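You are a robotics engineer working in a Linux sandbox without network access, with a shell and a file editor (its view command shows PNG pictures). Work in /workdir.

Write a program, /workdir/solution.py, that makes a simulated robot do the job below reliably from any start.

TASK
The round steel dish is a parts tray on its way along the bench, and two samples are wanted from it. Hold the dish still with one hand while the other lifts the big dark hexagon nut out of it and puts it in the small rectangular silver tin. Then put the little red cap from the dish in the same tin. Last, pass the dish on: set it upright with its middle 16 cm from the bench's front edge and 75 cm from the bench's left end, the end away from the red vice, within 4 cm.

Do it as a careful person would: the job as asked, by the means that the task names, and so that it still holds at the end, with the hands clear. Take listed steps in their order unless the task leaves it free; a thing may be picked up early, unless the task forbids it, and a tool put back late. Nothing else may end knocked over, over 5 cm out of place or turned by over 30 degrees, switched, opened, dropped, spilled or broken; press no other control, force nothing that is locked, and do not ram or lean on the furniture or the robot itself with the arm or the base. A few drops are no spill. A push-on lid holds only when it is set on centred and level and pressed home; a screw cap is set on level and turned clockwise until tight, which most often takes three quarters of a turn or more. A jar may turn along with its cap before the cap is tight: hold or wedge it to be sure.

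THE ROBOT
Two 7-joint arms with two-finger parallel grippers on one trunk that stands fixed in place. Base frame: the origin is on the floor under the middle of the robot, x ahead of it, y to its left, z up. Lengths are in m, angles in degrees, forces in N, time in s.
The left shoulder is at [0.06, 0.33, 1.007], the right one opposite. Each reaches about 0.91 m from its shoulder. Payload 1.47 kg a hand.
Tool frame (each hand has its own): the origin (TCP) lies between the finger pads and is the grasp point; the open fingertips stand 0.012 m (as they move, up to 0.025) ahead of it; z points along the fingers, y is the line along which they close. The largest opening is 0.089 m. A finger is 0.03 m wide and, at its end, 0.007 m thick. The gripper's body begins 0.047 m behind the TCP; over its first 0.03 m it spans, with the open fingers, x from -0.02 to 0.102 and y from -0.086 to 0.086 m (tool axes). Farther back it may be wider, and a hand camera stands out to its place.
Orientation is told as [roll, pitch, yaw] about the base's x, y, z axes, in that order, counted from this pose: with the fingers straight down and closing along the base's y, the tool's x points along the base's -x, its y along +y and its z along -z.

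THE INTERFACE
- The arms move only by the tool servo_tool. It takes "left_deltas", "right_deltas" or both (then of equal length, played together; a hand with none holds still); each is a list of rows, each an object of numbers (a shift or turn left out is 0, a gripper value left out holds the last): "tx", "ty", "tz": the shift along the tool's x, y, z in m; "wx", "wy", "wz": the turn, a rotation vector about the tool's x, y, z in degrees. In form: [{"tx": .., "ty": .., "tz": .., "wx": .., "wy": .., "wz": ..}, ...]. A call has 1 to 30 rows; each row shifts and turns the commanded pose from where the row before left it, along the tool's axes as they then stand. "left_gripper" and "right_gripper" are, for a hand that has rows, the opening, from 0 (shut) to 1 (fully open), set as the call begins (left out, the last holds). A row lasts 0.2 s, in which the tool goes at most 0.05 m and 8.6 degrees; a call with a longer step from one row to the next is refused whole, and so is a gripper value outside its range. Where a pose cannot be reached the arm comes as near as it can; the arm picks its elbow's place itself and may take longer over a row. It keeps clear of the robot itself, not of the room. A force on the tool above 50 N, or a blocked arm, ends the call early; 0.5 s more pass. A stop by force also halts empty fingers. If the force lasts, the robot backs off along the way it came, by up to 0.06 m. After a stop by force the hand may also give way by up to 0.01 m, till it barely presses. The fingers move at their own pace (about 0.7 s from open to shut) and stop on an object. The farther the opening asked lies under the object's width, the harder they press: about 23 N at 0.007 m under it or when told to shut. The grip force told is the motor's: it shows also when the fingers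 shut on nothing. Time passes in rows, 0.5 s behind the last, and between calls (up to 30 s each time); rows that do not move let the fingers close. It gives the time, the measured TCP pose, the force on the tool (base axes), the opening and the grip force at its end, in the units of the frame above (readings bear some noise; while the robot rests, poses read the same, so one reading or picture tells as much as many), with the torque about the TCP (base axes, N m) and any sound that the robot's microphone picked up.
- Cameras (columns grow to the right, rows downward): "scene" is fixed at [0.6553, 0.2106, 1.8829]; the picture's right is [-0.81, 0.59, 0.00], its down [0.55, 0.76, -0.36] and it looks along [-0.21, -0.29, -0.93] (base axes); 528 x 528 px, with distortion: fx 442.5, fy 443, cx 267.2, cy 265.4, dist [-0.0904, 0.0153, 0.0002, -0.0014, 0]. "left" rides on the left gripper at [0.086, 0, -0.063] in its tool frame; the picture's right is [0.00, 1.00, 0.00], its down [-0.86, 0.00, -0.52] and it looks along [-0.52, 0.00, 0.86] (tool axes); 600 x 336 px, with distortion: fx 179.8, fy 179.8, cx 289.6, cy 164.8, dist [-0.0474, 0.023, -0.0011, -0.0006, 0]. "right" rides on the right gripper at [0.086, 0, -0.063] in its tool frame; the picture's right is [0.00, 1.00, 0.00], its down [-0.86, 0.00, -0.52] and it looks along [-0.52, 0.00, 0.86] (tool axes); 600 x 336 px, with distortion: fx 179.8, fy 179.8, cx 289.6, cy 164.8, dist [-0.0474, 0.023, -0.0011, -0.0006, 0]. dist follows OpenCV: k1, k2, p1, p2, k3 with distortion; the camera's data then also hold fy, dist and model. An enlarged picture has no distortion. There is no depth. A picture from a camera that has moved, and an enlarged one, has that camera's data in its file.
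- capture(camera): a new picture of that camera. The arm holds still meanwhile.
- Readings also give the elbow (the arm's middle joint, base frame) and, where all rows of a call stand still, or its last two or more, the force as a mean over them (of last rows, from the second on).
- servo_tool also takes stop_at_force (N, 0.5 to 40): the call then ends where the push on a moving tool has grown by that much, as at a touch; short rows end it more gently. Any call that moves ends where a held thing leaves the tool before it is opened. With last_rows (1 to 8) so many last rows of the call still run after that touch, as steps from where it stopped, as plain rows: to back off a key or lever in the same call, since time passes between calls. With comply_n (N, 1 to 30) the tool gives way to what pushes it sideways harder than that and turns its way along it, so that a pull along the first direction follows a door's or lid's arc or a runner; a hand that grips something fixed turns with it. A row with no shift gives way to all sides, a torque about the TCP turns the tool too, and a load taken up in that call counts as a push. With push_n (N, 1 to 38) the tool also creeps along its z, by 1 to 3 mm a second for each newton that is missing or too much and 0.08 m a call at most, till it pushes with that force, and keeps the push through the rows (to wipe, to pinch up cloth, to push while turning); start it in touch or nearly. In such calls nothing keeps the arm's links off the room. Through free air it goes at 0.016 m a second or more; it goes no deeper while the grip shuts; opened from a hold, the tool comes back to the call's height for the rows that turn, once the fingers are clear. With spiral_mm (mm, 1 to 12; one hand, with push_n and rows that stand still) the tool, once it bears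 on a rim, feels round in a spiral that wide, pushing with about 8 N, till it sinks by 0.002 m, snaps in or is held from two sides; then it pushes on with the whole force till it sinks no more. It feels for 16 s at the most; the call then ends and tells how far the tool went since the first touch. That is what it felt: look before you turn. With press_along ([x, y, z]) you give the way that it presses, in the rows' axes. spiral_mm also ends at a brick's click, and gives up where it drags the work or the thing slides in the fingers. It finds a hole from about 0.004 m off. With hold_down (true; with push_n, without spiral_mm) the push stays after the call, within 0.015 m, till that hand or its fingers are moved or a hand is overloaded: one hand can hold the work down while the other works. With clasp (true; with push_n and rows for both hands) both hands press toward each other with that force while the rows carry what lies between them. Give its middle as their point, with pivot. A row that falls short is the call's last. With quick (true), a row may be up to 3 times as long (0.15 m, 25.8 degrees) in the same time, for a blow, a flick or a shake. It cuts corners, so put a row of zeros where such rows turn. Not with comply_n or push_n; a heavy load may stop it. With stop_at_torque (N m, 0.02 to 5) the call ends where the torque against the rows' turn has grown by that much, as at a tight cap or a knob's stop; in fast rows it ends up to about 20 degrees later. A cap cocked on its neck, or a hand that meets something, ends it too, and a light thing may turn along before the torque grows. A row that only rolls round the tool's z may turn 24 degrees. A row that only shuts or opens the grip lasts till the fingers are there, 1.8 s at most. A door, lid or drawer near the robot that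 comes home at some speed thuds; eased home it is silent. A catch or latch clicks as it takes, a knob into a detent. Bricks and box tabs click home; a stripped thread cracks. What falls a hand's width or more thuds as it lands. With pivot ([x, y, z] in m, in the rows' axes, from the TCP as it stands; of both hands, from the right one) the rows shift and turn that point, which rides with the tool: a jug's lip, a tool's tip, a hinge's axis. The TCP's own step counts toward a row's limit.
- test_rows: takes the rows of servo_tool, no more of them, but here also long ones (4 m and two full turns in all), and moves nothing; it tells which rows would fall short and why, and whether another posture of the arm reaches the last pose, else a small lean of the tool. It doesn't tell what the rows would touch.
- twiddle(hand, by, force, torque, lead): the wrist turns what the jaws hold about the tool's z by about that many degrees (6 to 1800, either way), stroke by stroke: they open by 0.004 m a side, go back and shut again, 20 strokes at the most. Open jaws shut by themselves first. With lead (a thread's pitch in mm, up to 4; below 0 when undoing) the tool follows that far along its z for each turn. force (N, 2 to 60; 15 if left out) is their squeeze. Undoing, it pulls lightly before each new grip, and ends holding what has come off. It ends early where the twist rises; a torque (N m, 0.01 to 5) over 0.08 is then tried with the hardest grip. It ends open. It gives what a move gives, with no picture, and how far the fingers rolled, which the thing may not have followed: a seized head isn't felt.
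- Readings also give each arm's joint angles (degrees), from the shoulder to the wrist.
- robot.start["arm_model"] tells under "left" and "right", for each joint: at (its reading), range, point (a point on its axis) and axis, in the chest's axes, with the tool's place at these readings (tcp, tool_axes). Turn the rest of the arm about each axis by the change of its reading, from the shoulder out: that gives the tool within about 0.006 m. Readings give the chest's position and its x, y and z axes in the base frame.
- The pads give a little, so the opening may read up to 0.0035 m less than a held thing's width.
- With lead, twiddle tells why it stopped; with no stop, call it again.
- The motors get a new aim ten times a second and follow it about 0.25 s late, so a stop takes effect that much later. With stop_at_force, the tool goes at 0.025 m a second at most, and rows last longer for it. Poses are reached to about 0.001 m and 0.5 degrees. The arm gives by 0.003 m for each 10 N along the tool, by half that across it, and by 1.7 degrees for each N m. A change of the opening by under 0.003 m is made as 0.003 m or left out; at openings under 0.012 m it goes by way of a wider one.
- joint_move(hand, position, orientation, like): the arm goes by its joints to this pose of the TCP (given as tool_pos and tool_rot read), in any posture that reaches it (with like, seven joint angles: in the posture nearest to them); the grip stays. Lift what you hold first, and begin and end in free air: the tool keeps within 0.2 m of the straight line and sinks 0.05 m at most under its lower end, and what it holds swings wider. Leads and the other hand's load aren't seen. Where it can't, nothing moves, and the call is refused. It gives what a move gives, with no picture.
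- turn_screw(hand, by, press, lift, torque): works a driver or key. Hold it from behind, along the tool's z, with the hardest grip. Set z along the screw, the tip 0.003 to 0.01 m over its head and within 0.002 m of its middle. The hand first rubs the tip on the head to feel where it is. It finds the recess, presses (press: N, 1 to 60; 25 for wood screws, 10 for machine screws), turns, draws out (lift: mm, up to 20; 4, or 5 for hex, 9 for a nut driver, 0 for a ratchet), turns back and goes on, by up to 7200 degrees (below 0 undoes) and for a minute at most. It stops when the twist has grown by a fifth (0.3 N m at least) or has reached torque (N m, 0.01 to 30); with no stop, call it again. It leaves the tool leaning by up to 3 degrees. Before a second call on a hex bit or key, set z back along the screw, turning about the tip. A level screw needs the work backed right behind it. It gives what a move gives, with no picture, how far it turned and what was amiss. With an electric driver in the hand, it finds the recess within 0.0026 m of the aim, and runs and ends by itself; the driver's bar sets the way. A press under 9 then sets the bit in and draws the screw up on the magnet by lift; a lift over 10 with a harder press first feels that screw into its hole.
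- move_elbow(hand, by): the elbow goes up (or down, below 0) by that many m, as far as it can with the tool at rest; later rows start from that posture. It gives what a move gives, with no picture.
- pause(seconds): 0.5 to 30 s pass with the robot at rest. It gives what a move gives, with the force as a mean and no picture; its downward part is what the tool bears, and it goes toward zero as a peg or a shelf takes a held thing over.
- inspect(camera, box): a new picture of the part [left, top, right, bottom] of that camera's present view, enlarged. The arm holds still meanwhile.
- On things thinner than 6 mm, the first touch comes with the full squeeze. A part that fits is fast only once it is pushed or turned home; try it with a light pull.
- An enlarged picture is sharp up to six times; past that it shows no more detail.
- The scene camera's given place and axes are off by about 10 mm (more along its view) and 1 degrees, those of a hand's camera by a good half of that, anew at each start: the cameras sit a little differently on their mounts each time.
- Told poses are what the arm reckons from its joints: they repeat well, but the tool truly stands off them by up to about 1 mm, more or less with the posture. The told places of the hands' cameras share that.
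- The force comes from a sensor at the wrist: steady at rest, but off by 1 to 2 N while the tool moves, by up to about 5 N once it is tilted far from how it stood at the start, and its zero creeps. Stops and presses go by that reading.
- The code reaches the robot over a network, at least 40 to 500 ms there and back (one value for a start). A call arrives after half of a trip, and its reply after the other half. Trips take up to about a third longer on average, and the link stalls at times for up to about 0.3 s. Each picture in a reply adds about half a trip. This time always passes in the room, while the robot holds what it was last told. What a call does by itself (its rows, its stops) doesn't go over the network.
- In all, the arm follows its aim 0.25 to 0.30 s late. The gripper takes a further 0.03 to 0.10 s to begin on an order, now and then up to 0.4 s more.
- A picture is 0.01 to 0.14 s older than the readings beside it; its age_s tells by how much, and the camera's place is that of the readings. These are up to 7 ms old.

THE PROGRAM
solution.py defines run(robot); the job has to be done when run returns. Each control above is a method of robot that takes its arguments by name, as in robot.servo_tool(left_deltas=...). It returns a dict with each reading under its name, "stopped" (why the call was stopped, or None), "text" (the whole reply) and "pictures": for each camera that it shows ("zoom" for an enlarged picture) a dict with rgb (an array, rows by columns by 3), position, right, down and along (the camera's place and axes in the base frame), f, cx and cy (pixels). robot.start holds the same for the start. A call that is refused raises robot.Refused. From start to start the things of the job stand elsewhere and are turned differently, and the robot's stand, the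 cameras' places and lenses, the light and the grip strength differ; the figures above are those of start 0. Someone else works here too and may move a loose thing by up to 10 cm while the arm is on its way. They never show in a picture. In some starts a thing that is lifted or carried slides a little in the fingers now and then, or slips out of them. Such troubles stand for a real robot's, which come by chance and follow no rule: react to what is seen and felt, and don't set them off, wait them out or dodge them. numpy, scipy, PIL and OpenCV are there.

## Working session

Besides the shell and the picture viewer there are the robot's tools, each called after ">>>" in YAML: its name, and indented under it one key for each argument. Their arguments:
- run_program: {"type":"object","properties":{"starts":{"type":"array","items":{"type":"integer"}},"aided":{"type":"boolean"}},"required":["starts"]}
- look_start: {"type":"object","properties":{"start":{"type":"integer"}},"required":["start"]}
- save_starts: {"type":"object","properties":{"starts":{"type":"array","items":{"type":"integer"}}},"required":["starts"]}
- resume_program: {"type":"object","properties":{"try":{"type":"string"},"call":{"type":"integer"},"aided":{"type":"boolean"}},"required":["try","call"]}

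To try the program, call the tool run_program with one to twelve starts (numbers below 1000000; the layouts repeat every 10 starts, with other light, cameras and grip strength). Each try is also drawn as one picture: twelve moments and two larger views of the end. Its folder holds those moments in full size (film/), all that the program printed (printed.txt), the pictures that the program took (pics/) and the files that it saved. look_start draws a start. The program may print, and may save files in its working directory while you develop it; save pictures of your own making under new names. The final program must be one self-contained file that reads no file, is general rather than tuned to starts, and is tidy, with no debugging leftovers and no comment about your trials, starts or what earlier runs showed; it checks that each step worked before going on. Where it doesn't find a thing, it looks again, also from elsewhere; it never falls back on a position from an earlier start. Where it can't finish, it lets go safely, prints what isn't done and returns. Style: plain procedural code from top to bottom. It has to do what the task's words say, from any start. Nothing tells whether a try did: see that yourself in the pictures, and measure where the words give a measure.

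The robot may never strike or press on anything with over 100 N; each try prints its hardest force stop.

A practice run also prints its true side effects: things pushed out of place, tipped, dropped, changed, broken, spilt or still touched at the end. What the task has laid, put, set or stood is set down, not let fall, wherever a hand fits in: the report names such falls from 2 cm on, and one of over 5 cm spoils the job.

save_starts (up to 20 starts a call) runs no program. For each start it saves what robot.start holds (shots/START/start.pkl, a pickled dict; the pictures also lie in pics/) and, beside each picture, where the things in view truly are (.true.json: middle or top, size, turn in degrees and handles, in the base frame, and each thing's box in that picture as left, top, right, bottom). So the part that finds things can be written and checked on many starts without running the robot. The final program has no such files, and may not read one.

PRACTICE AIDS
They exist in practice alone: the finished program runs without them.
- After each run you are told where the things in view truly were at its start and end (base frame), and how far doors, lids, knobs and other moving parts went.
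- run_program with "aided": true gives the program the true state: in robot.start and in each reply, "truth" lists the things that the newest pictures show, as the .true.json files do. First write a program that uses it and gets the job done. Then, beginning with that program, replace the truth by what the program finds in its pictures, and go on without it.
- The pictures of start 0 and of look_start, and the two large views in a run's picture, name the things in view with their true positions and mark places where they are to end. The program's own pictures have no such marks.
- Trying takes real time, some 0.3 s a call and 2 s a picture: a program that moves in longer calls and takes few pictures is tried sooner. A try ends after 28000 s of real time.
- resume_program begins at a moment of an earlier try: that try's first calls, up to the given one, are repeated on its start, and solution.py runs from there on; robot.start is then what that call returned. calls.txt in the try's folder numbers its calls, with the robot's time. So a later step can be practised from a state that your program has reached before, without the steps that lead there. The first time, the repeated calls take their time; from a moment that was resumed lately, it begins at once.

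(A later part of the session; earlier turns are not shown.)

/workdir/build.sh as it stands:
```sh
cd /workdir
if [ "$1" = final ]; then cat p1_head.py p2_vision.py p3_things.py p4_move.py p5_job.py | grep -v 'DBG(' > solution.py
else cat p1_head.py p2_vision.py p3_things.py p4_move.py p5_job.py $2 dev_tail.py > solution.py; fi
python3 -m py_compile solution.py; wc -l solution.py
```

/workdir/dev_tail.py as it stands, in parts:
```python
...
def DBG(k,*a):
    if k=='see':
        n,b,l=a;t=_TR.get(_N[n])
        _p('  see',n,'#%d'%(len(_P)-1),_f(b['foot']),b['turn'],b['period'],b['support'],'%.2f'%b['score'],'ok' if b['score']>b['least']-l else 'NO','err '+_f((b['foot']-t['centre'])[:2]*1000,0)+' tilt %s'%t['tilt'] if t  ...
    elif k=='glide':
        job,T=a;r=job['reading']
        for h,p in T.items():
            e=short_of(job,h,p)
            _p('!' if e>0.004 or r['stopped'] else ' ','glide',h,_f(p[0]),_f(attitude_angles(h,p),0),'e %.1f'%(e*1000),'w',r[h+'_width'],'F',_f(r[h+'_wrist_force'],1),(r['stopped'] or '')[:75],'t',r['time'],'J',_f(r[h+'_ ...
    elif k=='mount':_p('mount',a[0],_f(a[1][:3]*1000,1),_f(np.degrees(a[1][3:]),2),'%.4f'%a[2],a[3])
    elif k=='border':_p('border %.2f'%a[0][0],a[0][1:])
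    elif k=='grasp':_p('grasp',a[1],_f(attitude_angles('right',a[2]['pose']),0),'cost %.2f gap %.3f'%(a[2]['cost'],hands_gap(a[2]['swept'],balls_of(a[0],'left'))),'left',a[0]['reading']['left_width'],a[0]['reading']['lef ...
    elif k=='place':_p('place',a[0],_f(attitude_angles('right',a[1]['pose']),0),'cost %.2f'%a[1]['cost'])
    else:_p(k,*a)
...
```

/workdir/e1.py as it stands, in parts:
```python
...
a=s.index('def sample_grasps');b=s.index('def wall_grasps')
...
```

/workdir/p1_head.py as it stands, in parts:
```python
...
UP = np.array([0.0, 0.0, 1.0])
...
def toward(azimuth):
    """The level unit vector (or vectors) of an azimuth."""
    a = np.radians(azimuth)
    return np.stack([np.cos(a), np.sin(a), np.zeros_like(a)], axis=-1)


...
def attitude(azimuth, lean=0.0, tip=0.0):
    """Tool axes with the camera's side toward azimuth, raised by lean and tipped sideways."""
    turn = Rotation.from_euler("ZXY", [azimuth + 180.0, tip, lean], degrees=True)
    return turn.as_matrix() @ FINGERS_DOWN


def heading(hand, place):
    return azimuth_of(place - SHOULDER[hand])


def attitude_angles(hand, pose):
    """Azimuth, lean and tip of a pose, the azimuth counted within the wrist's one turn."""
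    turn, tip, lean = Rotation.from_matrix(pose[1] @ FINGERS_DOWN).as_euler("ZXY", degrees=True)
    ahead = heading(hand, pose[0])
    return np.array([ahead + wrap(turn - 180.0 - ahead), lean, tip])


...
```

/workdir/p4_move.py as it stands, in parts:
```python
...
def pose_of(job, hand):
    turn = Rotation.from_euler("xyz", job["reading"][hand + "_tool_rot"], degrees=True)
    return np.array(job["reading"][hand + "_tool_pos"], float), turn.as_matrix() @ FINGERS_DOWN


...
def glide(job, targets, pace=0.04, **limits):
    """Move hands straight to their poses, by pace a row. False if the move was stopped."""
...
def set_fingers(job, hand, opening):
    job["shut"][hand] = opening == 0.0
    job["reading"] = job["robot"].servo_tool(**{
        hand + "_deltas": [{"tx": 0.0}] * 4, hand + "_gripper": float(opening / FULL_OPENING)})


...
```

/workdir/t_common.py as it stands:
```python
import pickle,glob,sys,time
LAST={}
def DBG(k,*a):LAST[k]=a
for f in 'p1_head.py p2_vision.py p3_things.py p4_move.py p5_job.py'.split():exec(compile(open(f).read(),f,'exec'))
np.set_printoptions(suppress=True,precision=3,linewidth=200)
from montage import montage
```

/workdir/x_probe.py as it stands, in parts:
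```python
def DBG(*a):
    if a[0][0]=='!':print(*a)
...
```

>>> resume_program:
  try: "019_start211"
  call: 30

```text
start 211: the program ran to its end; ended at 99 s after 15 calls; force stops 0; side effects: none; picture: runs/024_start211/film.png
truly, at the start (base frame, m): steel parts dish middle [0.68, -0.1, 0.951], turned -90.0 degrees; head nut middle [0.688, -0.112, 0.954], turned -90.0 degrees; small rocker cover middle [0.609, -0.501, 0.95], turned 114.0 degrees; dust cap middle [0.655, -0.08, 0.951], turned -90.0 degrees; workbench front edge top [0.645, -0.05, 0.93], turned -90.0 degrees
truly, at the end (base frame, m): steel parts dish middle [0.68, -0.1, 0.951], turned -90.0 degrees; head nut middle [0.688, -0.112, 0.954], turned -90.0 degrees; small rocker cover middle [0.609, -0.501, 0.95], turned 114.0 degrees; dust cap middle [0.655, -0.08, 0.951], turned -90.0 degrees; workbench front edge top [0.645, -0.05, 0.93], turned -90.0 degrees; spanner drawer middle [0.671, -0.385, 0.8], slid to 0.0 (shut 0.0, open 0.34)
truly, parts that move: spanner drawer slides from 0 (shut) to 340 (open) mm: 0 at the start, 0 to 0 on the way, 0 at the end
start right [0.6471, -0.3585, 1.1049] [-0.9, 16.0, -81.6] [-9.6, 61.6, 9.9, -3.3, 8.3, 126.3, -98.3] 59.5
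! posture right [-10.  27.  10.  65.   8.  92. -98.] [-18.2, 32.6, 16.3, 50.9, 6.8, 101.8, -101.4] 61.5 None
park right [0.4202, -0.3004, 1.13] [0.0, 20.1, 179.8] [-31.0, -43.1, 23.6, 129.2, 20.4, 71.7, -13.3] 65.1
far right [0.6513, -0.3568, 1.1039] [-1.1, 16.3, -81.4] [-17.9, 36.2, 18.0, 45.4, 5.4, 104.1, -100.5] 68.7
in right [0.6483, -0.3573, 1.1043] [-1.1, 16.3, -81.5] [-18.5, 34.9, 18.1, 47.6, 5.7, 103.3, -100.6] 69.8
park right [0.4198, -0.3009, 1.129] [0.2, 20.0, 180.0] [-30.9, -43.1, 23.6, 129.4, 20.3, 71.7, -13.5] 73.4
far right [0.6616, -0.3579, 1.1056] [-0.7, 15.9, -81.4] [-16.3, 41.1, 18.2, 36.8, 3.9, 107.2, -99.7] 77.1
in right [0.658, -0.3575, 1.1052] [-0.8, 16.0, -81.5] [-17.1, 38.9, 18.3, 40.8, 4.3, 105.6, -99.9] 78.2
park right [0.4203, -0.3004, 1.1301] [0.0, 20.1, 180.0] [-30.9, -43.0, 23.5, 129.2, 20.4, 71.8, -13.5] 81.8
far right [0.6684, -0.3573, 1.1037] [-1.0, 16.0, -82.5] [-14.4, 47.6, 19.7, 25.5, 1.4, 111.8, -97.5] 85.5
in right [0.6652, -0.3574, 1.1044] [-0.9, 16.0, -82.6] [-16.4, 43.1, 20.5, 33.8, 2.0, 108.1, -97.7] 86.8
park right [0.4197, -0.3003, 1.1299] [0.3, 19.9, 180.0] [-32.7, -43.6, 24.7, 129.0, 21.4, 72.3, -14.4] 90.4
far right [0.6712, -0.3552, 1.1065] [-0.8, 16.5, -85.1] [-15.2, 46.4, 20.6, 27.8, 1.7, 110.0, -94.8] 94.1
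in right [0.6682, -0.3553, 1.1065] [-0.8, 16.5, -85.1] [-16.7, 42.9, 20.8, 34.3, 2.4, 107.2, -95.1] 95.3
park right [0.42, -0.299, 1.1297] [0.3, 20.1, 179.8] [-33.6, -44.2, 25.4, 129.2, 22.1, 72.4, -14.6] 98.9
```

```bash
cd /workdir && sed -i "s/elif k=='grasp':_p('grasp',a\[1\],/elif k=='grasp':_p('grasp',a[1],'SLIDE'*int(a[2]['slide'].any()),/" dev_tail.py && bash build.sh && python3 t3.py 2>&1 | tail -12
```

```text
1231 solution.py
  File "p4_move.py", line 243, in holding_grasp
    takes, pairs = sample_grasps(job, "nut")[:60], []
                   ~~~~~~~~~~~~~^^^^^^^^^^^^
  File "p4_move.py", line 212, in sample_grasps
    options.append(rated(job, name, tree, dict(
                   ~~~~~^^^^^^^^^^^^^^^^^^^^^^^
        cost=cost, pose=pose, slide=slide, azimuth=azimuth, opening=thing["width"] + play)))
        ^^^^^^^^^^^^^^^^^^^^^^^^^^^^^^^^^^^^^^^^^^^^^^^^^^^^^^^^^^^^^^^^^^^^^^^^^^^^^^^^^^^
  File "p4_move.py", line 185, in rated
    for tried in job["tried"][name] if tried["slide"].any() == slide.any())
                 ~~~^^^^^^^^^
KeyError: 'tried'
```

>>> resume_program:
  try: "019_start3154"
  call: 96
  aided: true

```text
start 3154: the program ran to its end; ended at 362 s after 100 calls; force stops 0; side effects: none; picture: runs/025_start3154/film.png
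truly, at the start (base frame, m): steel parts dish middle [0.68, -0.05, 0.951], turned -90.0 degrees; head nut middle [0.688, -0.062, 0.954], turned -90.0 degrees; small rocker cover middle [0.73, -0.514, 0.95], turned 25.0 degrees; dust cap middle [0.655, -0.03, 0.951], turned -90.0 degrees; workbench front edge top [0.645, 0.0, 0.93], turned -90.0 degrees
truly, at the end (base frame, m): steel parts dish middle [0.683, 0.189, 0.951], turned -94.0 degrees; head nut middle [0.735, -0.525, 0.944], turned -115.0 degrees; small rocker cover middle [0.73, -0.514, 0.95], turned 25.0 degrees; dust cap middle [0.721, -0.494, 0.941], turned -64.0 degrees; workbench front edge top [0.645, 0.0, 0.93], turned -90.0 degrees; spanner drawer middle [0.672, -0.335, 0.8], slid to 0.0 (shut 0.0, open 0.34); wire brush middle [0.821, 0.29, 0.948], turned -87.0 degrees
truly, parts that move: spanner drawer slides from 0 (shut) to 340 (open) mm: 0 at the start, 0 to 0 on the way, 0 at the end; gauge plunger slides from 0 (shut) to 10 (open) mm: 2 at the start, 2 to 2 on the way, 2 at the end; socket drawer slides from 0 (shut) to 340 (open) mm: 0 at the start, 0 to 0 on the way, 0 at the end
Done: the nut and the cap are in the tin, and the dish is passed on.
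```

```bash
cd /workdir; awk '/see cap/{f=1} f' runs/025_start3154/log.txt | sed 's/ J [-0-9 ]*|//' | cut -c1-170 | head -32; cat t3.py
```

```text
  see cap #26 0.655 0.004 0.944 0.0 15 dish 0.98 ok err -0 2 tilt 87
grasp cap SLIDE 105 15 0 cost 2.33 gap 0.284 left 0.0281 [-0.1, 0.3, 0.1]
  glide right 0.662 -0.023 1.030 105 15 0 e 1.1 w 0.0288 F -0.1 -0.1 0.2  t 281.1
  glide right 0.662 -0.023 1.022 105 15 0 e 0.2 w 0.0288 F -0.3 -0.1 0.2  t 282.2
  see cap #27 0.656 0.003 0.944 0.0 15 dish 1.00 ok err 1 1 tilt 87
  glide right 0.663 -0.024 1.007 105 15 0 e 0.8 w 0.0288 F 0.4 -0.3 0.2  t 285.2
  glide right 0.663 -0.024 0.972 105 15 0 e 1.0 w 0.0288 F -0.2 -0.2 0.3  t 287.6
  glide right 0.661 -0.012 0.972 105 15 0 e 0.3 w 0.0288 F 1.3 -1.4 1.2  t 289.3
  glide right 0.667 -0.035 0.973 105 15 0 e 0.5 w 0.0147 F -0.6 1.0 3.2  t 292.8
  glide right 0.663 -0.024 1.022 105 15 0 e 0.5 w 0.0288 F -0.1 0.0 0.1  t 296.3
  glide right 0.589 -0.033 1.077 29 25 0 e 0.5 w 0.0288 F 0.0 0.0 0.1  t 299.4
  see dish #28 0.675 -0.047 0.930 0.0 1 bench 0.76 ok err -1 0 tilt 0
  see cap #28 0.660 -0.018 0.944 0.0 15 dish 1.00 ok err -0 1 tilt 87
grasp cap  30 15 0 cost 0.18 gap 0.293 left 0.0281 [0.0, -0.1, 0.1]
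  glide right 0.657 -0.020 1.030 30 15 0 e 0.8 w 0.0288 F -0.4 0.0 0.4  t 302.9
  glide right 0.657 -0.020 1.022 30 15 0 e 0.4 w 0.0288 F 0.1 -0.3 0.1  t 303.9
  see cap #29 0.660 -0.017 0.944 0.0 15 dish 1.00 ok err -0 2 tilt 87
  glide right 0.657 -0.019 1.007 30 15 0 e 0.7 w 0.0288 F -0.1 -0.2 0.4  t 306.9
  glide right 0.657 -0.019 0.972 30 15 0 e 0.7 w 0.0288 F 0.1 -0.1 0.7  t 309.1
place cap -65 15 0 cost 0.86
  glide right 0.657 -0.019 1.010 30 15 0 e 0.8 w 0.0131 F -0.2 -0.4 -0.1  t 313.5
  glide right 0.719 -0.490 1.010 -65 15 0 e 1.5 w 0.0131 F 0.0 -0.4 0.0  t 318.5
  see tin #30 0.731 -0.512 0.930 114.0 180 bench 0.93 ok err 1 2 tilt 0
  glide right 0.719 -0.490 0.963 -65 15 0 e 1.0 w 0.0131 F -0.1 0.1 -0.1  t 322.0
  glide right 0.720 -0.490 1.012 -65 15 0 e 0.4 w 0.0205 F -0.3 -0.1 -0.1  t 325.4
  glide right 0.719 -0.490 1.030 -65 15 0 e 0.6 w 0.0205 F -0.2 -0.5 0.1  t 326.4
  glide right 0.648 -0.477 1.077 -14 25 0 e 0.7 w 0.0205 F 0.1 -0.3 -0.3  t 328.9
  see tin #31 0.731 -0.514 0.930 114.0 180 bench 0.87 ok err 1 0 tilt 0
  see cap #31 0.722 -0.492 0.934 0.0 15 tin 1.00 ok err 1 2 tilt 87
  glide right 0.420 -0.300 1.130 -0 20 0 e 0.5 w 0.0205 F -0.1 -0.3 0.2  t 332.0
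  glide left 0.610 -0.007 1.077 -32 25 0 e 0.9 w 0.0281 F -0.2 0.5 0.2  t 335.0
  see dish #32 0.675 -0.047 0.930 0.0 1 bench 0.81 ok err -1 0 tilt 0
exec(open('t_common.py').read())
import json
for p,R in [((0.658,-0.256,1.101),attitude(-20,2)),((0.672,-0.1,1.058),attitude(100,0))]:print(spare_reach('right',(np.array(p),R)))
def mk(s):
    T={}
    for c in('scene','left','right'):
        for o in json.load(open(f'shots/{s}/pics/000_{c}.true.json'))['things']:T[o['name']]=o
    job={'bench':0.93,'failed':{'nut':[],'cap':[]}}
    for n,k in {'dish':'steel parts dish','nut':'head nut','cap':'dust cap','tin':'small rocker cover'}.items():
        job[n]=dict(STANCES[n][0],foot=at_height(T[k]['centre'],T[k]['foot_top_z'][0]),turn=(T[k]['yaw']+90)%180,support='dish')
    return job
def plan(job):
    t=time.time();h=holding_grasp(job)
    if h is None:return 'NO HOLD'
    o='hold %s %.2f'%(attitude_angles('left',h['pose']).round(),h['cost'])
    for n in SAMPLES:
        G=sample_grasps(job,n);g=beside(G,h['balls']) if n=='nut' else G
        if not g:o+=' RELEASE';g=G
        if not g:return o+' NO GRASP'
        g=g[0];job['taken']=g['pose'];pose=place_in_tin(job,n,[]);foot=pose[0]+pose[1]@g['pose'][1].T@(job[n]['foot']-g['pose'][0])
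        tr=obstacles(job,n);b={'gap':min(clearances(tr,*hand_balls(pose,job[n]['width'])).min(),clearances(tr,pose[0]+(surface_points(n,job[n])-g['pose'][0])@g['pose'][1]@pose[1].T,0).min())}
        o+=' | %s %s c%.2f/%.2f g%.3f -> %.0f gap %.4f r %.3f %s'%(n,attitude_angles('right',g['pose'])[:2].round(),g['cost'],G[0]['cost'],hands_gap(g['swept'],h['balls']),attitude_angles('right',pose)[0],b['gap'],spare_reach('right',pose),((foot-job['tin']['foot'])@about_z(job['tin']['turn']))[:2])
        job[n]=dict(job[n],foot=foot,turn=job[n]['turn']+attitude_angles('right',pose)[0]-attitude_angles('right',g['pose'])[0])
    return o+' %.1fs'%(time.time()-t)
if __name__=='__main__':
    for s in range(10):print(s,plan(mk(s)))
```

```bash
cd /workdir && sed -i "s/'failed'/'tried'/; s/o+=' | %s %s c/o+='SLIDE'*int(g['slide'].any())+' | %s %s c/" t3.py && python3 t3.py | tail -10
cat > x_wall.py <<'EOF'


# practice harness: samples dropped by the dish's wall
_H=dict(n=0,done=set())
def _rng(job):
    if 'rng' not in _H:
        s=job['robot'].start
        _H['rng']=np.random.default_rng(int(np.asarray(s['pictures']['scene']['rgb'],float).mean()*10)+SEED)
    return _H['rng']
SEED=0
OUT=False
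_carry=carry
def carry(job,pose,pace=0.025):
    name='nut' if job['reading']['right_width']>0.018 else 'cap'
    if pace==0.025 and name not in _H['done']:
        _H['done'].add(name);r=_rng(job)
        if name=='nut' and r.random()<0.5:return _carry(job,pose,pace)
        b=r.uniform(-170,-10) if OUT else r.uniform(0,360)
        rad={'cap':0.086 if OUT else 0.052,'nut':0.096 if OUT else 0.042}[name]
        p,R=pose_of(job,'right');a=attitude_angles('right',(p,R))
        extra=r.choice([0,50]);az=heading('right',p)+r.uniform(-30,30)
        R2=attitude(az,min(a[1]+extra,60))
        c=job['dish']['foot']+toward(b)*rad+UP*(0.062+0.006*(name=='nut'))
        DBG('! HARNESS drop',name,round(b),extra)
        glide(job,{'right':(c-R2[:,2]*0.018,R2)},0.025)
        set_fingers(job,'right',0.045);set_fingers(job,'right',0.0)
        return False
    return _carry(job,pose,pace)
EOF
bash build.sh dev x_wall.py; cat anom.py
```

```text
0 hold [-20.  15.  20.] 0.49 | nut [30. 20.] c0.38/0.14 g0.017 -> 29 gap 0.0057 r 0.219 [ 0.02 -0.  ] | cap [60. 15.] c0.12/0.12 g-0.042 -> 29 gap 0.0068 r 0.231 [-0.02  0.  ] 6.7s
1 hold [-110.   15.  -20.] 0.54 | nut [90. 20.] c0.39/0.02 g0.022 -> 23 gap 0.0058 r 0.164 [ 0.02 -0.  ] | cap [-15.  10.] c0.05/0.05 g-0.034 -> 23 gap 0.0088 r 0.156 [-0.02 -0.  ] 8.1s
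2 hold [-110.   15.  -20.] 0.33 | nut [90. 15.] c0.19/0.00 g0.021 -> -9 gap 0.0057 r 0.267 [-0.02  0.  ] | cap [-30.   5.] c0.04/0.04 g-0.050 -> -9 gap 0.0086 r 0.257 [ 0.02 -0.  ] 10.1s
3 hold [40. 15. 20.] 0.33 | nut [90. 15.] c0.18/0.00 g0.021 -> 75 gap 0.0059 r 0.077 [-0.02  0.  ] | cap [-30.   5.] c0.04/0.04 g-0.055 -> 65 gap 0.0085 r 0.070 [ 0.02 -0.  ] 8.4s
4 hold [-20.  15.  20.] 0.63 | nut [30. 20.] c0.38/0.10 g0.017 -> -65 gap 0.0059 r 0.041 [-0.02 -0.  ] | cap [-15.  15.] c0.11/0.11 g-0.014 -> -65 gap 0.0074 r 0.048 [ 0.018 -0.   ] 6.9s
5 hold [40. 15. 20.] 0.33 | nut [90. 15.] c0.18/0.00 g0.021 -> 4 gap 0.0058 r 0.270 [-0.02  0.  ] | cap [-30.   5.] c0.04/0.04 g-0.055 -> 4 gap 0.0086 r 0.190 [ 0.02 -0.  ] 8.3s
6 hold [40. 15. 20.] 0.32 | nut [90. 15.] c0.18/0.00 g0.021 -> 91 gap 0.0060 r 0.096 [-0.02 -0.  ] | cap [-30.   5.] c0.05/0.05 g-0.055 -> -89 gap 0.0087 r 0.099 [0.02 0.  ] 9.2s
7 hold [-20.  15.  20.] 0.63 | nut [30. 20.] c0.38/0.08 g0.017 -> -68 gap 0.0058 r 0.153 [-0.02  0.  ] | cap [60. 10.] c0.09/0.09 g-0.043 -> -68 gap 0.0088 r 0.146 [ 0.02 -0.  ] 6.9s
8 hold [-110.   15.  -20.] 0.33 | nut [90. 15.] c0.18/0.00 g0.021 -> 66 gap 0.0058 r 0.147 [-0.02  0.  ] | cap [-30.   5.] c0.04/0.04 g-0.050 -> 56 gap 0.0085 r 0.140 [ 0.02 -0.  ] 8.5s
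9 hold [-20.  15.  20.] 0.63 | nut [30. 20.] c0.38/0.08 g0.017 -> 59 gap 0.0056 r 0.124 [ 0.02 -0.  ] | cap [60. 10.] c0.09/0.09 g-0.043 -> 59 gap 0.0084 r 0.116 [-0.02  0.  ] 6.5s
1259 solution.py
import sys,glob,re
for d in sorted(glob.glob('runs/'+sys.argv[1]+'*'),key=lambda s:int(s.split('start')[1].split('_')[0])):
    L=open(d+'/log.txt').read().split('\n');on=False;out=[]
    for l in L:
        if l.startswith('goal'):on=True
        if l.startswith('mount') and int(l.split()[-1])<500:out.append(l)
        if l.startswith('border') and float(l.split()[1])<0.45:out.append(l)
        if not on:continue
        m=re.search(r'err (\S+) (\S+) tilt (\S+)',l)
        if l.startswith('!') or ' NO ' in l or (m and (max(abs(float(m[1])),abs(float(m[2])))>5 or float(m[3])>3)):out.append(l[:190])
    T='\n'.join(L)
    print(d,'grasps',T.count('grasp nut'),T.count('grasp cap'),'places',T.count('place nut'),T.count('place cap'),L[-2],open(d+'/printed.txt').read()[:5])
    for o in out:print('    ',o)
```

>>> run_program:
  starts: [80,81,82,83,84,85,86,87,88,89,90,94]
  aided: true

```text
start 80: the program ran to its end; ended at 274 s after 140 calls; force stops 0; side effects: none; picture: runs/026_start80/film.png
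truly, at the start (base frame, m): steel parts dish middle [0.68, 0.0, 0.951], turned -90.0 degrees; head nut middle [0.688, -0.012, 0.954], turned -90.0 degrees; small rocker cover middle [0.582, -0.343, 0.95], turned 116.0 degrees; dust cap middle [0.655, 0.02, 0.951], turned -90.0 degrees; workbench front edge top [0.645, 0.05, 0.93], turned -90.0 degrees
truly, at the end (base frame, m): steel parts dish middle [0.682, 0.239, 0.951], turned -90.0 degrees; head nut middle [0.601, -0.335, 0.944], turned -152.0 degrees; small rocker cover middle [0.582, -0.343, 0.95], turned 116.0 degrees; dust cap middle [0.568, -0.352, 0.941], turned -93.0 degrees; workbench front edge top [0.645, 0.05, 0.93], turned -90.0 degrees; spanner drawer middle [0.671, -0.285, 0.8], slid to 0.0 (shut 0.0, open 0.34); wire brush middle [0.821, 0.34, 0.948], turned -87.0 degrees
truly, parts that move: spanner drawer slides from 0 (shut) to 340 (open) mm: 0 at the start, 0 to 0 on the way, 0 at the end; gauge plunger slides from 0 (shut) to 10 (open) mm: 2 at the start, 2 to 2 on the way, 2 at the end
The nut slipped out of the fingers; looking for it.
The cap slipped out of the fingers; looking for it.
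Done: the nut and the cap are in the tin, and the dish is passed on.

start 81: the program ran to its end; ended at 369 s after 187 calls; force stops 0; side effects: none; picture: runs/026_start81/film.png
truly, at the start (base frame, m): steel parts dish middle [0.68, -0.1, 0.951], turned -90.0 degrees; head nut middle [0.688, -0.112, 0.954], turned -90.0 degrees; small rocker cover middle [0.609, -0.501, 0.95], turned 114.0 degrees; dust cap middle [0.655, -0.08, 0.951], turned -90.0 degrees; workbench front edge top [0.645, -0.05, 0.93], turned -90.0 degrees
truly, at the end (base frame, m): steel parts dish middle [0.681, 0.139, 0.951], turned -92.0 degrees; head nut middle [0.626, -0.493, 0.944], turned -158.0 degrees; small rocker cover middle [0.609, -0.501, 0.95], turned 114.0 degrees; dust cap middle [0.592, -0.507, 0.941], turned 110.0 degrees; workbench front edge top [0.645, -0.05, 0.93], turned -90.0 degrees; spanner drawer middle [0.672, -0.385, 0.8], slid to 0.0 (shut 0.0, open 0.34)
truly, parts that move: spanner drawer slides from 0 (shut) to 340 (open) mm: 0 at the start, 0 to 0 on the way, 0 at the end; gauge plunger slides from 0 (shut) to 10 (open) mm: 2 at the start, 2 to 2 on the way, 2 at the end; lamp switch turns from -12 (shut) to 12 (open) degrees: 12 at the start, 12 to 12 on the way, 12 at the end; socket drawer slides from 0 (shut) to 340 (open) mm: 0 at the start, 0 to 0 on the way, 0 at the end
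The nut slipped out of the fingers; looking for it.
The cap slipped out of the fingers; looking for it.
Done: the nut and the cap are in the tin, and the dish is passed on.

start 82: the program ran to its end; ended at 248 s after 140 calls; force stops 0; side effects: none; picture: runs/026_start82/film.png
truly, at the start (base frame, m): steel parts dish middle [0.58, -0.1, 0.951], turned -90.0 degrees; head nut middle [0.588, -0.112, 0.954], turned -90.0 degrees; small rocker cover middle [0.51, -0.399, 0.95], turned -94.0 degrees; dust cap middle [0.555, -0.08, 0.951], turned -90.0 degrees; workbench front edge top [0.545, -0.05, 0.93], turned -90.0 degrees; wire brush middle [0.721, 0.24, 0.948], turned -87.0 degrees
truly, at the end (base frame, m): steel parts dish middle [0.58, 0.14, 0.951], turned -90.0 degrees; head nut middle [0.532, -0.407, 0.949], turned -19.0 degrees; small rocker cover middle [0.51, -0.399, 0.95], turned -94.0 degrees; dust cap middle [0.488, -0.399, 0.941], turned -41.0 degrees; workbench front edge top [0.545, -0.05, 0.93], turned -90.0 degrees; wire brush middle [0.721, 0.24, 0.948], turned -87.0 degrees; spanner drawer middle [0.571, -0.385, 0.8], slid to 0.0 (shut 0.0, open 0.34); rubber mallet middle [0.745, -0.1, 0.959], turned -86.0 degrees; inlet valve middle [0.775, -0.53, 1.024], turned -90.0 degrees
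truly, parts that move: spanner drawer slides from 0 (shut) to 340 (open) mm: 0 at the start, 0 to 0 on the way, 0 at the end; gauge plunger slides from 0 (shut) to 10 (open) mm: 2 at the start, 2 to 2 on the way, 2 at the end; lamp switch turns from -12 (shut) to 12 (open) degrees: 12 at the start, 12 to 12 on the way, 12 at the end
The nut slipped out of the fingers; looking for it.
The cap slipped out of the fingers; looking for it.
Done: the nut and the cap are in the tin, and the dish is passed on.

start 83: the program ran to its end; ended at 297 s after 163 calls; force stops 2, the hardest at 56 N; side effects: none; picture: runs/026_start83/film.png
truly, at the start (base frame, m): steel parts dish middle [0.63, -0.05, 0.951], turned -90.0 degrees; head nut middle [0.638, -0.062, 0.954], turned -90.0 degrees; small rocker cover middle [0.677, -0.388, 0.95], turned -17.0 degrees; dust cap middle [0.605, -0.03, 0.951], turned -90.0 degrees; workbench front edge top [0.595, 0.0, 0.93], turned -90.0 degrees
truly, at the end (base frame, m): steel parts dish middle [0.615, -0.047, 0.951], turned -87.0 degrees; head nut middle [0.592, -0.082, 0.954], turned -81.0 degrees; small rocker cover middle [0.677, -0.388, 0.95], turned -17.0 degrees; dust cap middle [0.562, -0.057, 0.951], turned -64.0 degrees; workbench front edge top [0.595, 0.0, 0.93], turned -90.0 degrees; spanner drawer middle [0.621, -0.335, 0.8], slid to 0.0 (shut 0.0, open 0.34); wire brush middle [0.771, 0.29, 0.948], turned -87.0 degrees; rubber mallet middle [0.795, -0.05, 0.959], turned -86.0 degrees
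truly, parts that move: spanner drawer slides from 0 (shut) to 340 (open) mm: 0 at the start, 0 to 0 on the way, 0 at the end; gauge plunger slides from 0 (shut) to 10 (open) mm: 2 at the start, 2 to 2 on the way, 2 at the end
Not done: the nut into the tin, the cap into the tin, the dish to its new place (the nut keeps getting away).

start 84: the program ran to its end; ended at 253 s after 134 calls; force stops 0; side effects: none; picture: runs/026_start84/film.png
truly, at the start (base frame, m): steel parts dish middle [0.68, -0.05, 0.951], turned -90.0 degrees; head nut middle [0.688, -0.062, 0.954], turned -90.0 degrees; small rocker cover middle [0.73, -0.514, 0.95], turned 25.0 degrees; dust cap middle [0.655, -0.03, 0.951], turned -90.0 degrees; workbench front edge top [0.645, 0.0, 0.93], turned -90.0 degrees
truly, at the end (base frame, m): steel parts dish middle [0.683, -0.05, 0.951], turned -86.0 degrees; head nut middle [0.672, -0.006, 0.959], turned -39.0 degrees; small rocker cover middle [0.73, -0.514, 0.95], turned 25.0 degrees; dust cap middle [0.657, -0.032, 0.951], turned -86.0 degrees; workbench front edge top [0.645, 0.0, 0.93], turned -90.0 degrees; spanner drawer middle [0.671, -0.335, 0.8], slid to 0.0 (shut 0.0, open 0.34); wire brush middle [0.821, 0.29, 0.948], turned -87.0 degrees
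truly, parts that move: spanner drawer slides from 0 (shut) to 340 (open) mm: 0 at the start, 0 to 0 on the way, 0 at the end; gauge plunger slides from 0 (shut) to 10 (open) mm: 2 at the start, 2 to 2 on the way, 2 at the end
The nut slipped out of the fingers; looking for it.
Not done: the nut into the tin, the cap into the tin, the dish to its new place (the nut is nowhere to be seen).

start 85: the program ran to its end; ended at 245 s after 122 calls; force stops 0; side effects: none; picture: runs/026_start85/film.png
truly, at the start (base frame, m): steel parts dish middle [0.63, -0.05, 0.951], turned -90.0 degrees; head nut middle [0.638, -0.062, 0.954], turned -90.0 degrees; small rocker cover middle [0.548, -0.381, 0.95], turned 91.0 degrees; dust cap middle [0.605, -0.03, 0.951], turned -90.0 degrees; workbench front edge top [0.595, 0.0, 0.93], turned -90.0 degrees
truly, at the end (base frame, m): steel parts dish middle [0.633, 0.187, 0.951], turned -91.0 degrees; head nut middle [0.529, -0.382, 0.944], turned -176.0 degrees; small rocker cover middle [0.548, -0.381, 0.95], turned 91.0 degrees; dust cap middle [0.57, -0.379, 0.941], turned -83.0 degrees; workbench front edge top [0.595, 0.0, 0.93], turned -90.0 degrees; spanner drawer middle [0.621, -0.335, 0.8], slid to 0.0 (shut 0.0, open 0.34); wire brush middle [0.771, 0.29, 0.948], turned -87.0 degrees; rubber mallet middle [0.795, -0.05, 0.959], turned -86.0 degrees
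truly, parts that move: spanner drawer slides from 0 (shut) to 340 (open) mm: 0 at the start, 0 to 0 on the way, 0 at the end; gauge plunger slides from 0 (shut) to 10 (open) mm: 2 at the start, 2 to 2 on the way, 2 at the end; lamp switch turns from -12 (shut) to 12 (open) degrees: 12 at the start, 12 to 12 on the way, 12 at the end
The cap slipped out of the fingers; looking for it.
Done: the nut and the cap are in the tin, and the dish is passed on.

start 86: the program ran to its end; ended at 336 s after 184 calls; force stops 0; side effects: none; picture: runs/026_start86/film.png
truly, at the start (base frame, m): steel parts dish middle [0.58, 0.0, 0.951], turned -90.0 degrees; head nut middle [0.588, -0.012, 0.954], turned -90.0 degrees; small rocker cover middle [0.642, -0.324, 0.95], turned 0.0 degrees; dust cap middle [0.555, 0.02, 0.951], turned -90.0 degrees; workbench front edge top [0.545, 0.05, 0.93], turned -90.0 degrees
truly, at the end (base frame, m): steel parts dish middle [0.583, 0.237, 0.951], turned -92.0 degrees; head nut middle [0.641, -0.337, 0.944], turned -89.0 degrees; small rocker cover middle [0.642, -0.324, 0.95], turned 0.0 degrees; dust cap middle [0.643, -0.303, 0.941], turned 45.0 degrees; workbench front edge top [0.545, 0.05, 0.93], turned -90.0 degrees; wire brush middle [0.721, 0.34, 0.948], turned -87.0 degrees; inlet valve middle [0.775, -0.43, 1.024], turned -90.0 degrees; rubber mallet middle [0.745, 0.0, 0.959], turned -86.0 degrees; exhaust valve middle [0.775, -0.52, 1.024], turned -90.0 degrees
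truly, parts that move: spanner drawer slides from 0 (shut) to 340 (open) mm: 0 at the start, 0 to 0 on the way, 0 at the end; gauge plunger slides from 0 (shut) to 10 (open) mm: 2 at the start, 2 to 2 on the way, 2 at the end
The nut slipped out of the fingers; looking for it.
The cap slipped out of the fingers; looking for it.
Done: the nut and the cap are in the tin, and the dish is passed on.

start 87: the program ran to its end; ended at 243 s after 125 calls; force stops 0; side effects: none; picture: runs/026_start87/film.png
truly, at the start (base frame, m): steel parts dish middle [0.68, -0.05, 0.951], turned -90.0 degrees; head nut middle [0.688, -0.062, 0.954], turned -90.0 degrees; small rocker cover middle [0.619, -0.413, 0.95], turned -160.0 degrees; dust cap middle [0.655, -0.03, 0.951], turned -90.0 degrees; workbench front edge top [0.645, 0.0, 0.93], turned -90.0 degrees
truly, at the end (base frame, m): steel parts dish middle [0.682, 0.178, 0.951], turned -94.0 degrees; head nut middle [0.627, -0.43, 0.944], turned 111.0 degrees; small rocker cover middle [0.619, -0.413, 0.95], turned -160.0 degrees; dust cap middle [0.611, -0.393, 0.941], turned 134.0 degrees; workbench front edge top [0.645, 0.0, 0.93], turned -90.0 degrees; spanner drawer middle [0.671, -0.335, 0.8], slid to 0.0 (shut 0.0, open 0.34); wire brush middle [0.821, 0.29, 0.948], turned -87.0 degrees
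truly, parts that move: spanner drawer slides from 0 (shut) to 340 (open) mm: 0 at the start, 0 to 0 on the way, 0 at the end; gauge plunger slides from 0 (shut) to 10 (open) mm: 2 at the start, 2 to 2 on the way, 2 at the end; lamp switch turns from -12 (shut) to 12 (open) degrees: 12 at the start, 12 to 12 on the way, 12 at the end; socket drawer slides from 0 (shut) to 340 (open) mm: 0 at the start, 0 to 0 on the way, 0 at the end
The cap slipped out of the fingers; looking for it.
Done: the nut and the cap are in the tin, and the dish is passed on.

start 88: the program ran to its end; ended at 303 s after 153 calls; force stops 0; side effects: none; picture: runs/026_start88/film.png
truly, at the start (base frame, m): steel parts dish middle [0.58, -0.05, 0.951], turned -90.0 degrees; head nut middle [0.588, -0.062, 0.954], turned -90.0 degrees; small rocker cover middle [0.589, -0.459, 0.95], turned 153.0 degrees; dust cap middle [0.555, -0.03, 0.951], turned -90.0 degrees; workbench front edge top [0.545, 0.0, 0.93], turned -90.0 degrees
truly, at the end (base frame, m): steel parts dish middle [0.582, 0.186, 0.951], turned -93.0 degrees; head nut middle [0.579, -0.477, 0.944], turned -174.0 degrees; small rocker cover middle [0.589, -0.459, 0.95], turned 153.0 degrees; dust cap middle [0.599, -0.441, 0.941], turned 56.0 degrees; workbench front edge top [0.545, 0.0, 0.93], turned -90.0 degrees; wire brush middle [0.721, 0.29, 0.948], turned -87.0 degrees; spanner drawer middle [0.571, -0.335, 0.8], slid to 0.0 (shut 0.0, open 0.34); rubber mallet middle [0.745, -0.05, 0.959], turned -86.0 degrees; inlet valve middle [0.775, -0.48, 1.024], turned -90.0 degrees
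truly, parts that move: spanner drawer slides from 0 (shut) to 340 (open) mm: 0 at the start, 0 to 0 on the way, 0 at the end; gauge plunger slides from 0 (shut) to 10 (open) mm: 2 at the start, 2 to 2 on the way, 2 at the end
The nut slipped out of the fingers; looking for it.
The cap slipped out of the fingers; looking for it.
Done: the nut and the cap are in the tin, and the dish is passed on.

start 89: the program ran to its end; ended at 213 s after 124 calls; force stops 0; side effects: none; picture: runs/026_start89/film.png
truly, at the start (base frame, m): steel parts dish middle [0.68, -0.05, 0.951], turned -90.0 degrees; head nut middle [0.688, -0.062, 0.954], turned -90.0 degrees; small rocker cover middle [0.657, -0.336, 0.95], turned 153.0 degrees; dust cap middle [0.655, -0.03, 0.951], turned -90.0 degrees; workbench front edge top [0.645, 0.0, 0.93], turned -90.0 degrees
truly, at the end (base frame, m): steel parts dish middle [0.682, 0.189, 0.951], turned -91.0 degrees; head nut middle [0.653, -0.345, 0.944], turned -161.0 degrees; small rocker cover middle [0.657, -0.336, 0.95], turned 153.0 degrees; dust cap middle [0.664, -0.315, 0.941], turned 63.0 degrees; workbench front edge top [0.645, 0.0, 0.93], turned -90.0 degrees; spanner drawer middle [0.671, -0.335, 0.8], slid to 0.0 (shut 0.0, open 0.34); wire brush middle [0.821, 0.29, 0.948], turned -87.0 degrees
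truly, parts that move: spanner drawer slides from 0 (shut) to 340 (open) mm: 0 at the start, 0 to 0 on the way, 0 at the end; gauge plunger slides from 0 (shut) to 10 (open) mm: 2 at the start, 2 to 2 on the way, 2 at the end
The cap slipped out of the fingers; looking for it.
Done: the nut and the cap are in the tin, and the dish is passed on.

start 90: the program ran to its end; ended at 241 s after 123 calls; force stops 0; side effects: none; picture: runs/026_start90/film.png
truly, at the start (base frame, m): steel parts dish middle [0.68, 0.0, 0.951], turned -90.0 degrees; head nut middle [0.688, -0.012, 0.954], turned -90.0 degrees; small rocker cover middle [0.582, -0.343, 0.95], turned 116.0 degrees; dust cap middle [0.655, 0.02, 0.951], turned -90.0 degrees; workbench front edge top [0.645, 0.05, 0.93], turned -90.0 degrees
truly, at the end (base frame, m): steel parts dish middle [0.682, 0.238, 0.951], turned -89.0 degrees; head nut middle [0.603, -0.335, 0.944], turned -92.0 degrees; small rocker cover middle [0.582, -0.343, 0.95], turned 116.0 degrees; dust cap middle [0.568, -0.352, 0.941], turned -71.0 degrees; workbench front edge top [0.645, 0.05, 0.93], turned -90.0 degrees; spanner drawer middle [0.672, -0.285, 0.8], slid to 0.0 (shut 0.0, open 0.34); wire brush middle [0.821, 0.34, 0.948], turned -87.0 degrees
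truly, parts that move: spanner drawer slides from 0 (shut) to 340 (open) mm: 0 at the start, 0 to 0 on the way, 0 at the end
The cap slipped out of the fingers; looking for it.
Done: the nut and the cap are in the tin, and the dish is passed on.

start 94: the program ran to its end; ended at 310 s after 186 calls; force stops 0; side effects: none; picture: runs/026_start94/film.png
truly, at the start (base frame, m): steel parts dish middle [0.68, -0.05, 0.951], turned -90.0 degrees; head nut middle [0.688, -0.062, 0.954], turned -90.0 degrees; small rocker cover middle [0.73, -0.514, 0.95], turned 25.0 degrees; dust cap middle [0.655, -0.03, 0.951], turned -90.0 degrees; workbench front edge top [0.645, 0.0, 0.93], turned -90.0 degrees
truly, at the end (base frame, m): steel parts dish middle [0.682, 0.189, 0.951], turned -90.0 degrees; head nut middle [0.739, -0.521, 0.944], turned -164.0 degrees; small rocker cover middle [0.729, -0.515, 0.95], turned 26.0 degrees; dust cap middle [0.711, -0.501, 0.941], turned -100.0 degrees; workbench front edge top [0.645, 0.0, 0.93], turned -90.0 degrees; spanner drawer middle [0.672, -0.335, 0.8], slid to 0.0 (shut 0.0, open 0.34); wire brush middle [0.821, 0.29, 0.948], turned -87.0 degrees
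truly, parts that move: spanner drawer slides from 0 (shut) to 340 (open) mm: 0 at the start, 0 to 0 on the way, 0 at the end; gauge plunger slides from 0 (shut) to 10 (open) mm: 2 at the start, 2 to 2 on the way, 2 at the end; socket drawer slides from 0 (shut) to 340 (open) mm: 0 at the start, 0 to 0 on the way, 0 at the end
The nut slipped out of the fingers; looking for it.
The cap slipped out of the fingers; looking for it.
Done: the nut and the cap are in the tin, and the dish is passed on.
```

```bash
cd /workdir; awk '/see dish/{f=1} f' runs/026_start83/log.txt | sed 's/ J [-0-9 ]*|//; s/stopped in row \([0-9]*\) (\([a-z]*\) hand): the force on the tool/STOP\1/' | cut -c1-150 | head -80
```

```text
  see dish #13 0.630 -0.054 0.930 0.0 1 bench 0.66 ok err -0 -4 tilt 0
  glide right 0.562 -0.087 1.077 26 25 0 e 1.1 w 0.0281 F 0.2 0.2 0.4  t 62.6
  see dish #14 0.629 -0.051 0.930 0.0 1 bench 0.87 ok err -1 -1 tilt 0
  glide right 0.561 -0.084 1.077 26 25 0 e 1.0 w 0.0281 F 0.0 0.1 0.4  t 63.9
  see dish #15 0.629 -0.051 0.930 0.0 1 bench 0.88 ok err -1 -1 tilt 0
  see nut #16 0.638 -0.063 0.944 0.0 60 dish 0.82 ok err -0 -1 tilt 0
  see dish #17 0.629 -0.051 0.930 0.0 1 bench 0.88 ok err -1 -1 tilt 0
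  see cap #17 0.605 -0.029 0.944 0.0 15 dish 1.00 ok err -0 1 tilt 0
  glide right 0.522 -0.225 1.077 26 25 -0 e 0.6 w 0.0281 F 0.4 0.3 0.6  t 68.1
  glide left 0.544 -0.017 1.030 -110 15 -20 e 2.6 w 0.0281 F -0.3 0.2 0.4  t 72.3
  glide left 0.544 -0.017 1.024 -110 15 -20 e 0.6 w 0.0281 F -0.3 0.1 0.1  t 73.3
  see dish #18 0.632 -0.050 0.930 0.0 1 bench 0.74 ok err 2 0 tilt 0
  glide left 0.560 -0.022 0.977 -110 15 -20 e 0.7 w 0.0281 F -0.2 0.0 0.1  t 76.4
grasp nut  90 15 0 cost 0.19 gap 0.021 left 0.006 [1.6, 1.8, 0.4]
  glide right 0.638 -0.066 1.030 90 15 0 e 1.0 w 0.0281 F -0.1 0.2 0.5  t 81.8
  glide right 0.638 -0.066 1.023 90 15 0 e 0.6 w 0.0281 F 0.2 0.3 0.3  t 82.9
  see nut #20 0.635 -0.066 0.944 57.0 60 dish 0.86 ok err 0 -2 tilt 1
  glide right 0.635 -0.069 1.008 90 15 0 e 0.5 w 0.0439 F 0.3 0.1 0.5  t 87.2
  glide right 0.635 -0.069 0.973 90 15 0 e 0.4 w 0.0439 F 0.0 0.5 0.6  t 89.7
place nut 75 15 0 cost 0.62
  glide right 0.635 -0.069 1.011 90 15 -0 e 0.5 w 0.0299 F 0.4 0.2 -0.5  t 95.4
! HARNESS drop nut 253 50
! glide right 0.601 -0.090 1.007 -5 60 0 e 28.9 w 0.0299 F 5.7 -0.5 7.1 STOP16 passed its limit at 5 t 99.3 stops so far:1, the hardest at 56 N
! glide right 0.551 -0.073 1.011 21 46 -6 e 17.2 w 0.0299 F 0.3 -0.3 -0.3  t 103.9 stops so far:2, the hardest at 56 N
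  glide right 0.551 -0.073 1.011 21 46 -6 e 0.7 w 0.0299 F 0.8 -0.5 -0.1  t 105.0 stops so far:2, the hardest at 56 N
  glide right 0.635 -0.069 1.011 90 15 -0 e 0.4 w 0.0299 F -0.2 0.2 -0.3  t 108.6 stops so far:2, the hardest at 56 N
! glide right 0.635 -0.069 0.973 90 15 -0 e 23.4 w 0.0299 F 0.2 -0.1 -0.7 STOP5 changed by as much as  t 110.3 stops so far:2, the hardest at 56 N
  glide right 0.636 -0.068 1.047 90 14 -0 e 0.7 w 0.0363 F 0.3 0.3 0.2  t 113.8 stops so far:2, the hardest at 56 N
  glide right 0.601 -0.382 1.077 -5 25 0 e 2.3 w 0.0363 F 0.1 0.0 0.4  t 117.5 stops so far:2, the hardest at 56 N
  glide right 0.601 -0.382 1.077 -5 25 0 e 1.3 w 0.0363 F 0.0 0.4 0.6  t 118.5 stops so far:2, the hardest at 56 N
  see tin #21 0.677 -0.389 0.930 72.0 180 bench 0.90 ok err -0 -1 tilt 0
  glide right 0.594 -0.125 1.077 55 25 0 e 0.5 w 0.0363 F 0.0 0.0 0.2  t 121.8 stops so far:2, the hardest at 56 N
  see dish #22 0.609 -0.048 0.930 0.0 1 bench 0.67 ok err -1 8 tilt 18
  see nut #23 0.603 -0.087 0.944 6.0 180 dish 0.49 NO err 23 0 tilt 18
  see nut #23 0.577 -0.088 0.944 57.0 60 dish 0.66 ok err -3 -1 tilt 18
  see nut #24 0.577 -0.089 0.944 0.0 60 dish 0.76 ok err -3 -3 tilt 18
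grasp nut SLIDE -30 -10 0 cost 2.05 gap 0.040 left 0.0048 [0.5, 1.1, 2.0]
  glide right 0.599 -0.103 1.030 -30 -10 0 e 1.4 w 0.0363 F 0.2 0.5 0.4  t 130.4 stops so far:2, the hardest at 56 N
  glide right 0.599 -0.103 1.022 -30 -10 0 e 0.9 w 0.0363 F 0.2 0.3 0.5  t 131.4 stops so far:2, the hardest at 56 N
  see nut #26 0.555 -0.080 0.944 45.0 60 dish 0.41 NO err -25 7 tilt 18
  see nut #26 0.577 -0.088 0.944 6.0 60 dish 0.49 ok err -3 -2 tilt 18
  see nut #27 0.555 -0.080 0.944 45.0 60 dish 0.42 NO err -25 7 tilt 18
  glide right 0.533 -0.151 1.077 55 25 0 e 0.4 w 0.0437 F 0.2 0.3 0.4  t 141.2 stops so far:2, the hardest at 56 N
  see dish #28 0.622 -0.048 0.930 0.0 1 bench 0.78 ok err 12 8 tilt 18
  see nut #29 0.577 -0.089 0.944 0.0 60 dish 0.86 ok err -3 -3 tilt 18
grasp nut  -30 -5 0 cost 0.19 gap 0.020 left 0.0048 [0.2, 0.4, 1.5]
  glide right 0.578 -0.090 1.030 -30 -5 0 e 0.8 w 0.0437 F 0.0 0.1 0.5  t 147.2 stops so far:2, the hardest at 56 N
  glide right 0.578 -0.090 1.021 -30 -5 0 e 0.5 w 0.0437 F 0.3 0.1 0.8  t 148.2 stops so far:2, the hardest at 56 N
  see nut #31 0.577 -0.088 0.944 3.0 60 dish 0.48 ok err -3 0 tilt 18
  glide right 0.578 -0.089 1.006 -30 -5 0 e 0.9 w 0.0437 F 0.1 0.3 0.8  t 152.4 stops so far:2, the hardest at 56 N
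! glide right 0.578 -0.089 0.971 -30 -5 0 e 13.7 w 0.0432 F 0.6 1.2 1.1 STOP6 changed by as much as  t 154.3 stops so far:2, the hardest at 56 N
  glide right 0.578 -0.087 0.986 -30 -5 0 e 1.3 w 0.0432 F 0.0 1.7 0.6  t 155.3 stops so far:2, the hardest at 56 N
  glide right 0.578 -0.089 1.021 -30 -5 0 e 1.2 w 0.0437 F -0.3 0.4 0.3  t 156.8 stops so far:2, the hardest at 56 N
  glide right 0.533 -0.151 1.077 55 25 0 e 1.0 w 0.0437 F 0.2 0.3 0.3  t 160.7 stops so far:2, the hardest at 56 N
  see dish #32 0.622 -0.049 0.930 0.0 1 bench 0.81 ok err 12 7 tilt 18
  see nut #33 0.576 -0.090 0.944 0.0 60 dish 0.86 ok err -4 -2 tilt 18
grasp nut  -30 -5 0 cost 0.64 gap 0.020 left 0.0048 [0.2, 0.5, 0.3]
  glide right 0.577 -0.091 1.030 -30 -5 0 e 1.3 w 0.0437 F -0.2 0.1 0.3  t 166.6 stops so far:2, the hardest at 56 N
  glide right 0.577 -0.091 1.021 -30 -5 0 e 1.0 w 0.0437 F 0.1 0.2 0.6  t 167.6 stops so far:2, the hardest at 56 N
  see nut #35 0.546 -0.061 0.930 6.0 180 bench 0.50 NO err -34 26 tilt 18
  see nut #35 0.497 -0.124 0.930 3.0 180 bench 0.50 NO err -83 -36 tilt 18
  glide right 0.576 -0.090 1.030 -30 -5 0 e 0.4 w 0.0437 F 0.2 0.1 0.5  t 172.9 stops so far:2, the hardest at 56 N
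  glide right 0.533 -0.152 1.077 55 25 0 e 1.5 w 0.0437 F 0.1 0.4 0.3  t 176.8 stops so far:2, the hardest at 56 N
  see dish #36 0.623 -0.049 0.930 0.0 1 bench 0.76 ok err 13 7 tilt 18
  see nut #37 0.576 -0.089 0.944 0.0 60 dish 0.86 ok err -4 -2 tilt 18
grasp nut  150 20 0 cost 0.91 gap 0.017 left 0.0048 [-0.6, 0.6, 0.8]
  glide right 0.580 -0.092 1.030 150 20 0 e 1.2 w 0.0437 F -0.1 0.3 0.5  t 182.3 stops so far:2, the hardest at 56 N
  glide right 0.580 -0.092 1.024 150 20 0 e 0.6 w 0.0437 F -0.1 0.3 0.5  t 183.3 stops so far:2, the hardest at 56 N
  see nut #39 0.577 -0.088 0.944 57.0 60 dish 0.81 ok err -3 0 tilt 18
  glide right 0.581 -0.090 1.009 150 20 0 e 0.4 w 0.0437 F -0.2 0.3 0.2  t 187.6 stops so far:2, the hardest at 56 N
! glide right 0.581 -0.090 0.974 150 20 0 e 11.9 w 0.0432 F 0.5 1.8 0.6 STOP8 changed by as much as  t 189.7 stops so far:2, the hardest at 56 N
  glide right 0.581 -0.089 0.987 150 20 0 e 1.3 w 0.0432 F -0.1 2.2 0.6  t 190.8 stops so far:2, the hardest at 56 N
  glide right 0.581 -0.090 1.024 150 20 0 e 0.2 w 0.0437 F -0.1 0.4 0.5  t 192.4 stops so far:2, the hardest at 56 N
  glide right 0.533 -0.151 1.077 55 25 0 e 0.8 w 0.0437 F -0.5 0.6 0.6  t 195.9 stops so far:2, the hardest at 56 N
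  see dish #40 0.621 -0.049 0.930 0.0 1 bench 0.77 ok err 11 7 tilt 18
  see nut #41 0.576 -0.090 0.944 0.0 60 dish 0.86 ok err -4 -2 tilt 18
grasp nut SLIDE -30 -5 0 cost 1.20 gap 0.030 left 0.0048 [-0.1, -0.1, 0.3]
  glide right 0.597 -0.102 1.030 -30 -5 0 e 0.3 w 0.0437 F -0.4 0.2 0.7  t 201.8 stops so far:2, the hardest at 56 N
  glide right 0.597 -0.102 1.021 -30 -5 0 e 1.3 w 0.0437 F 0.0 0.4 0.5  t 202.8 stops so far:2, the hardest at 56 N
  see nut #43 0.562 -0.070 0.944 0.0 180 dish 0.53 NO err -18 18 tilt 18
```

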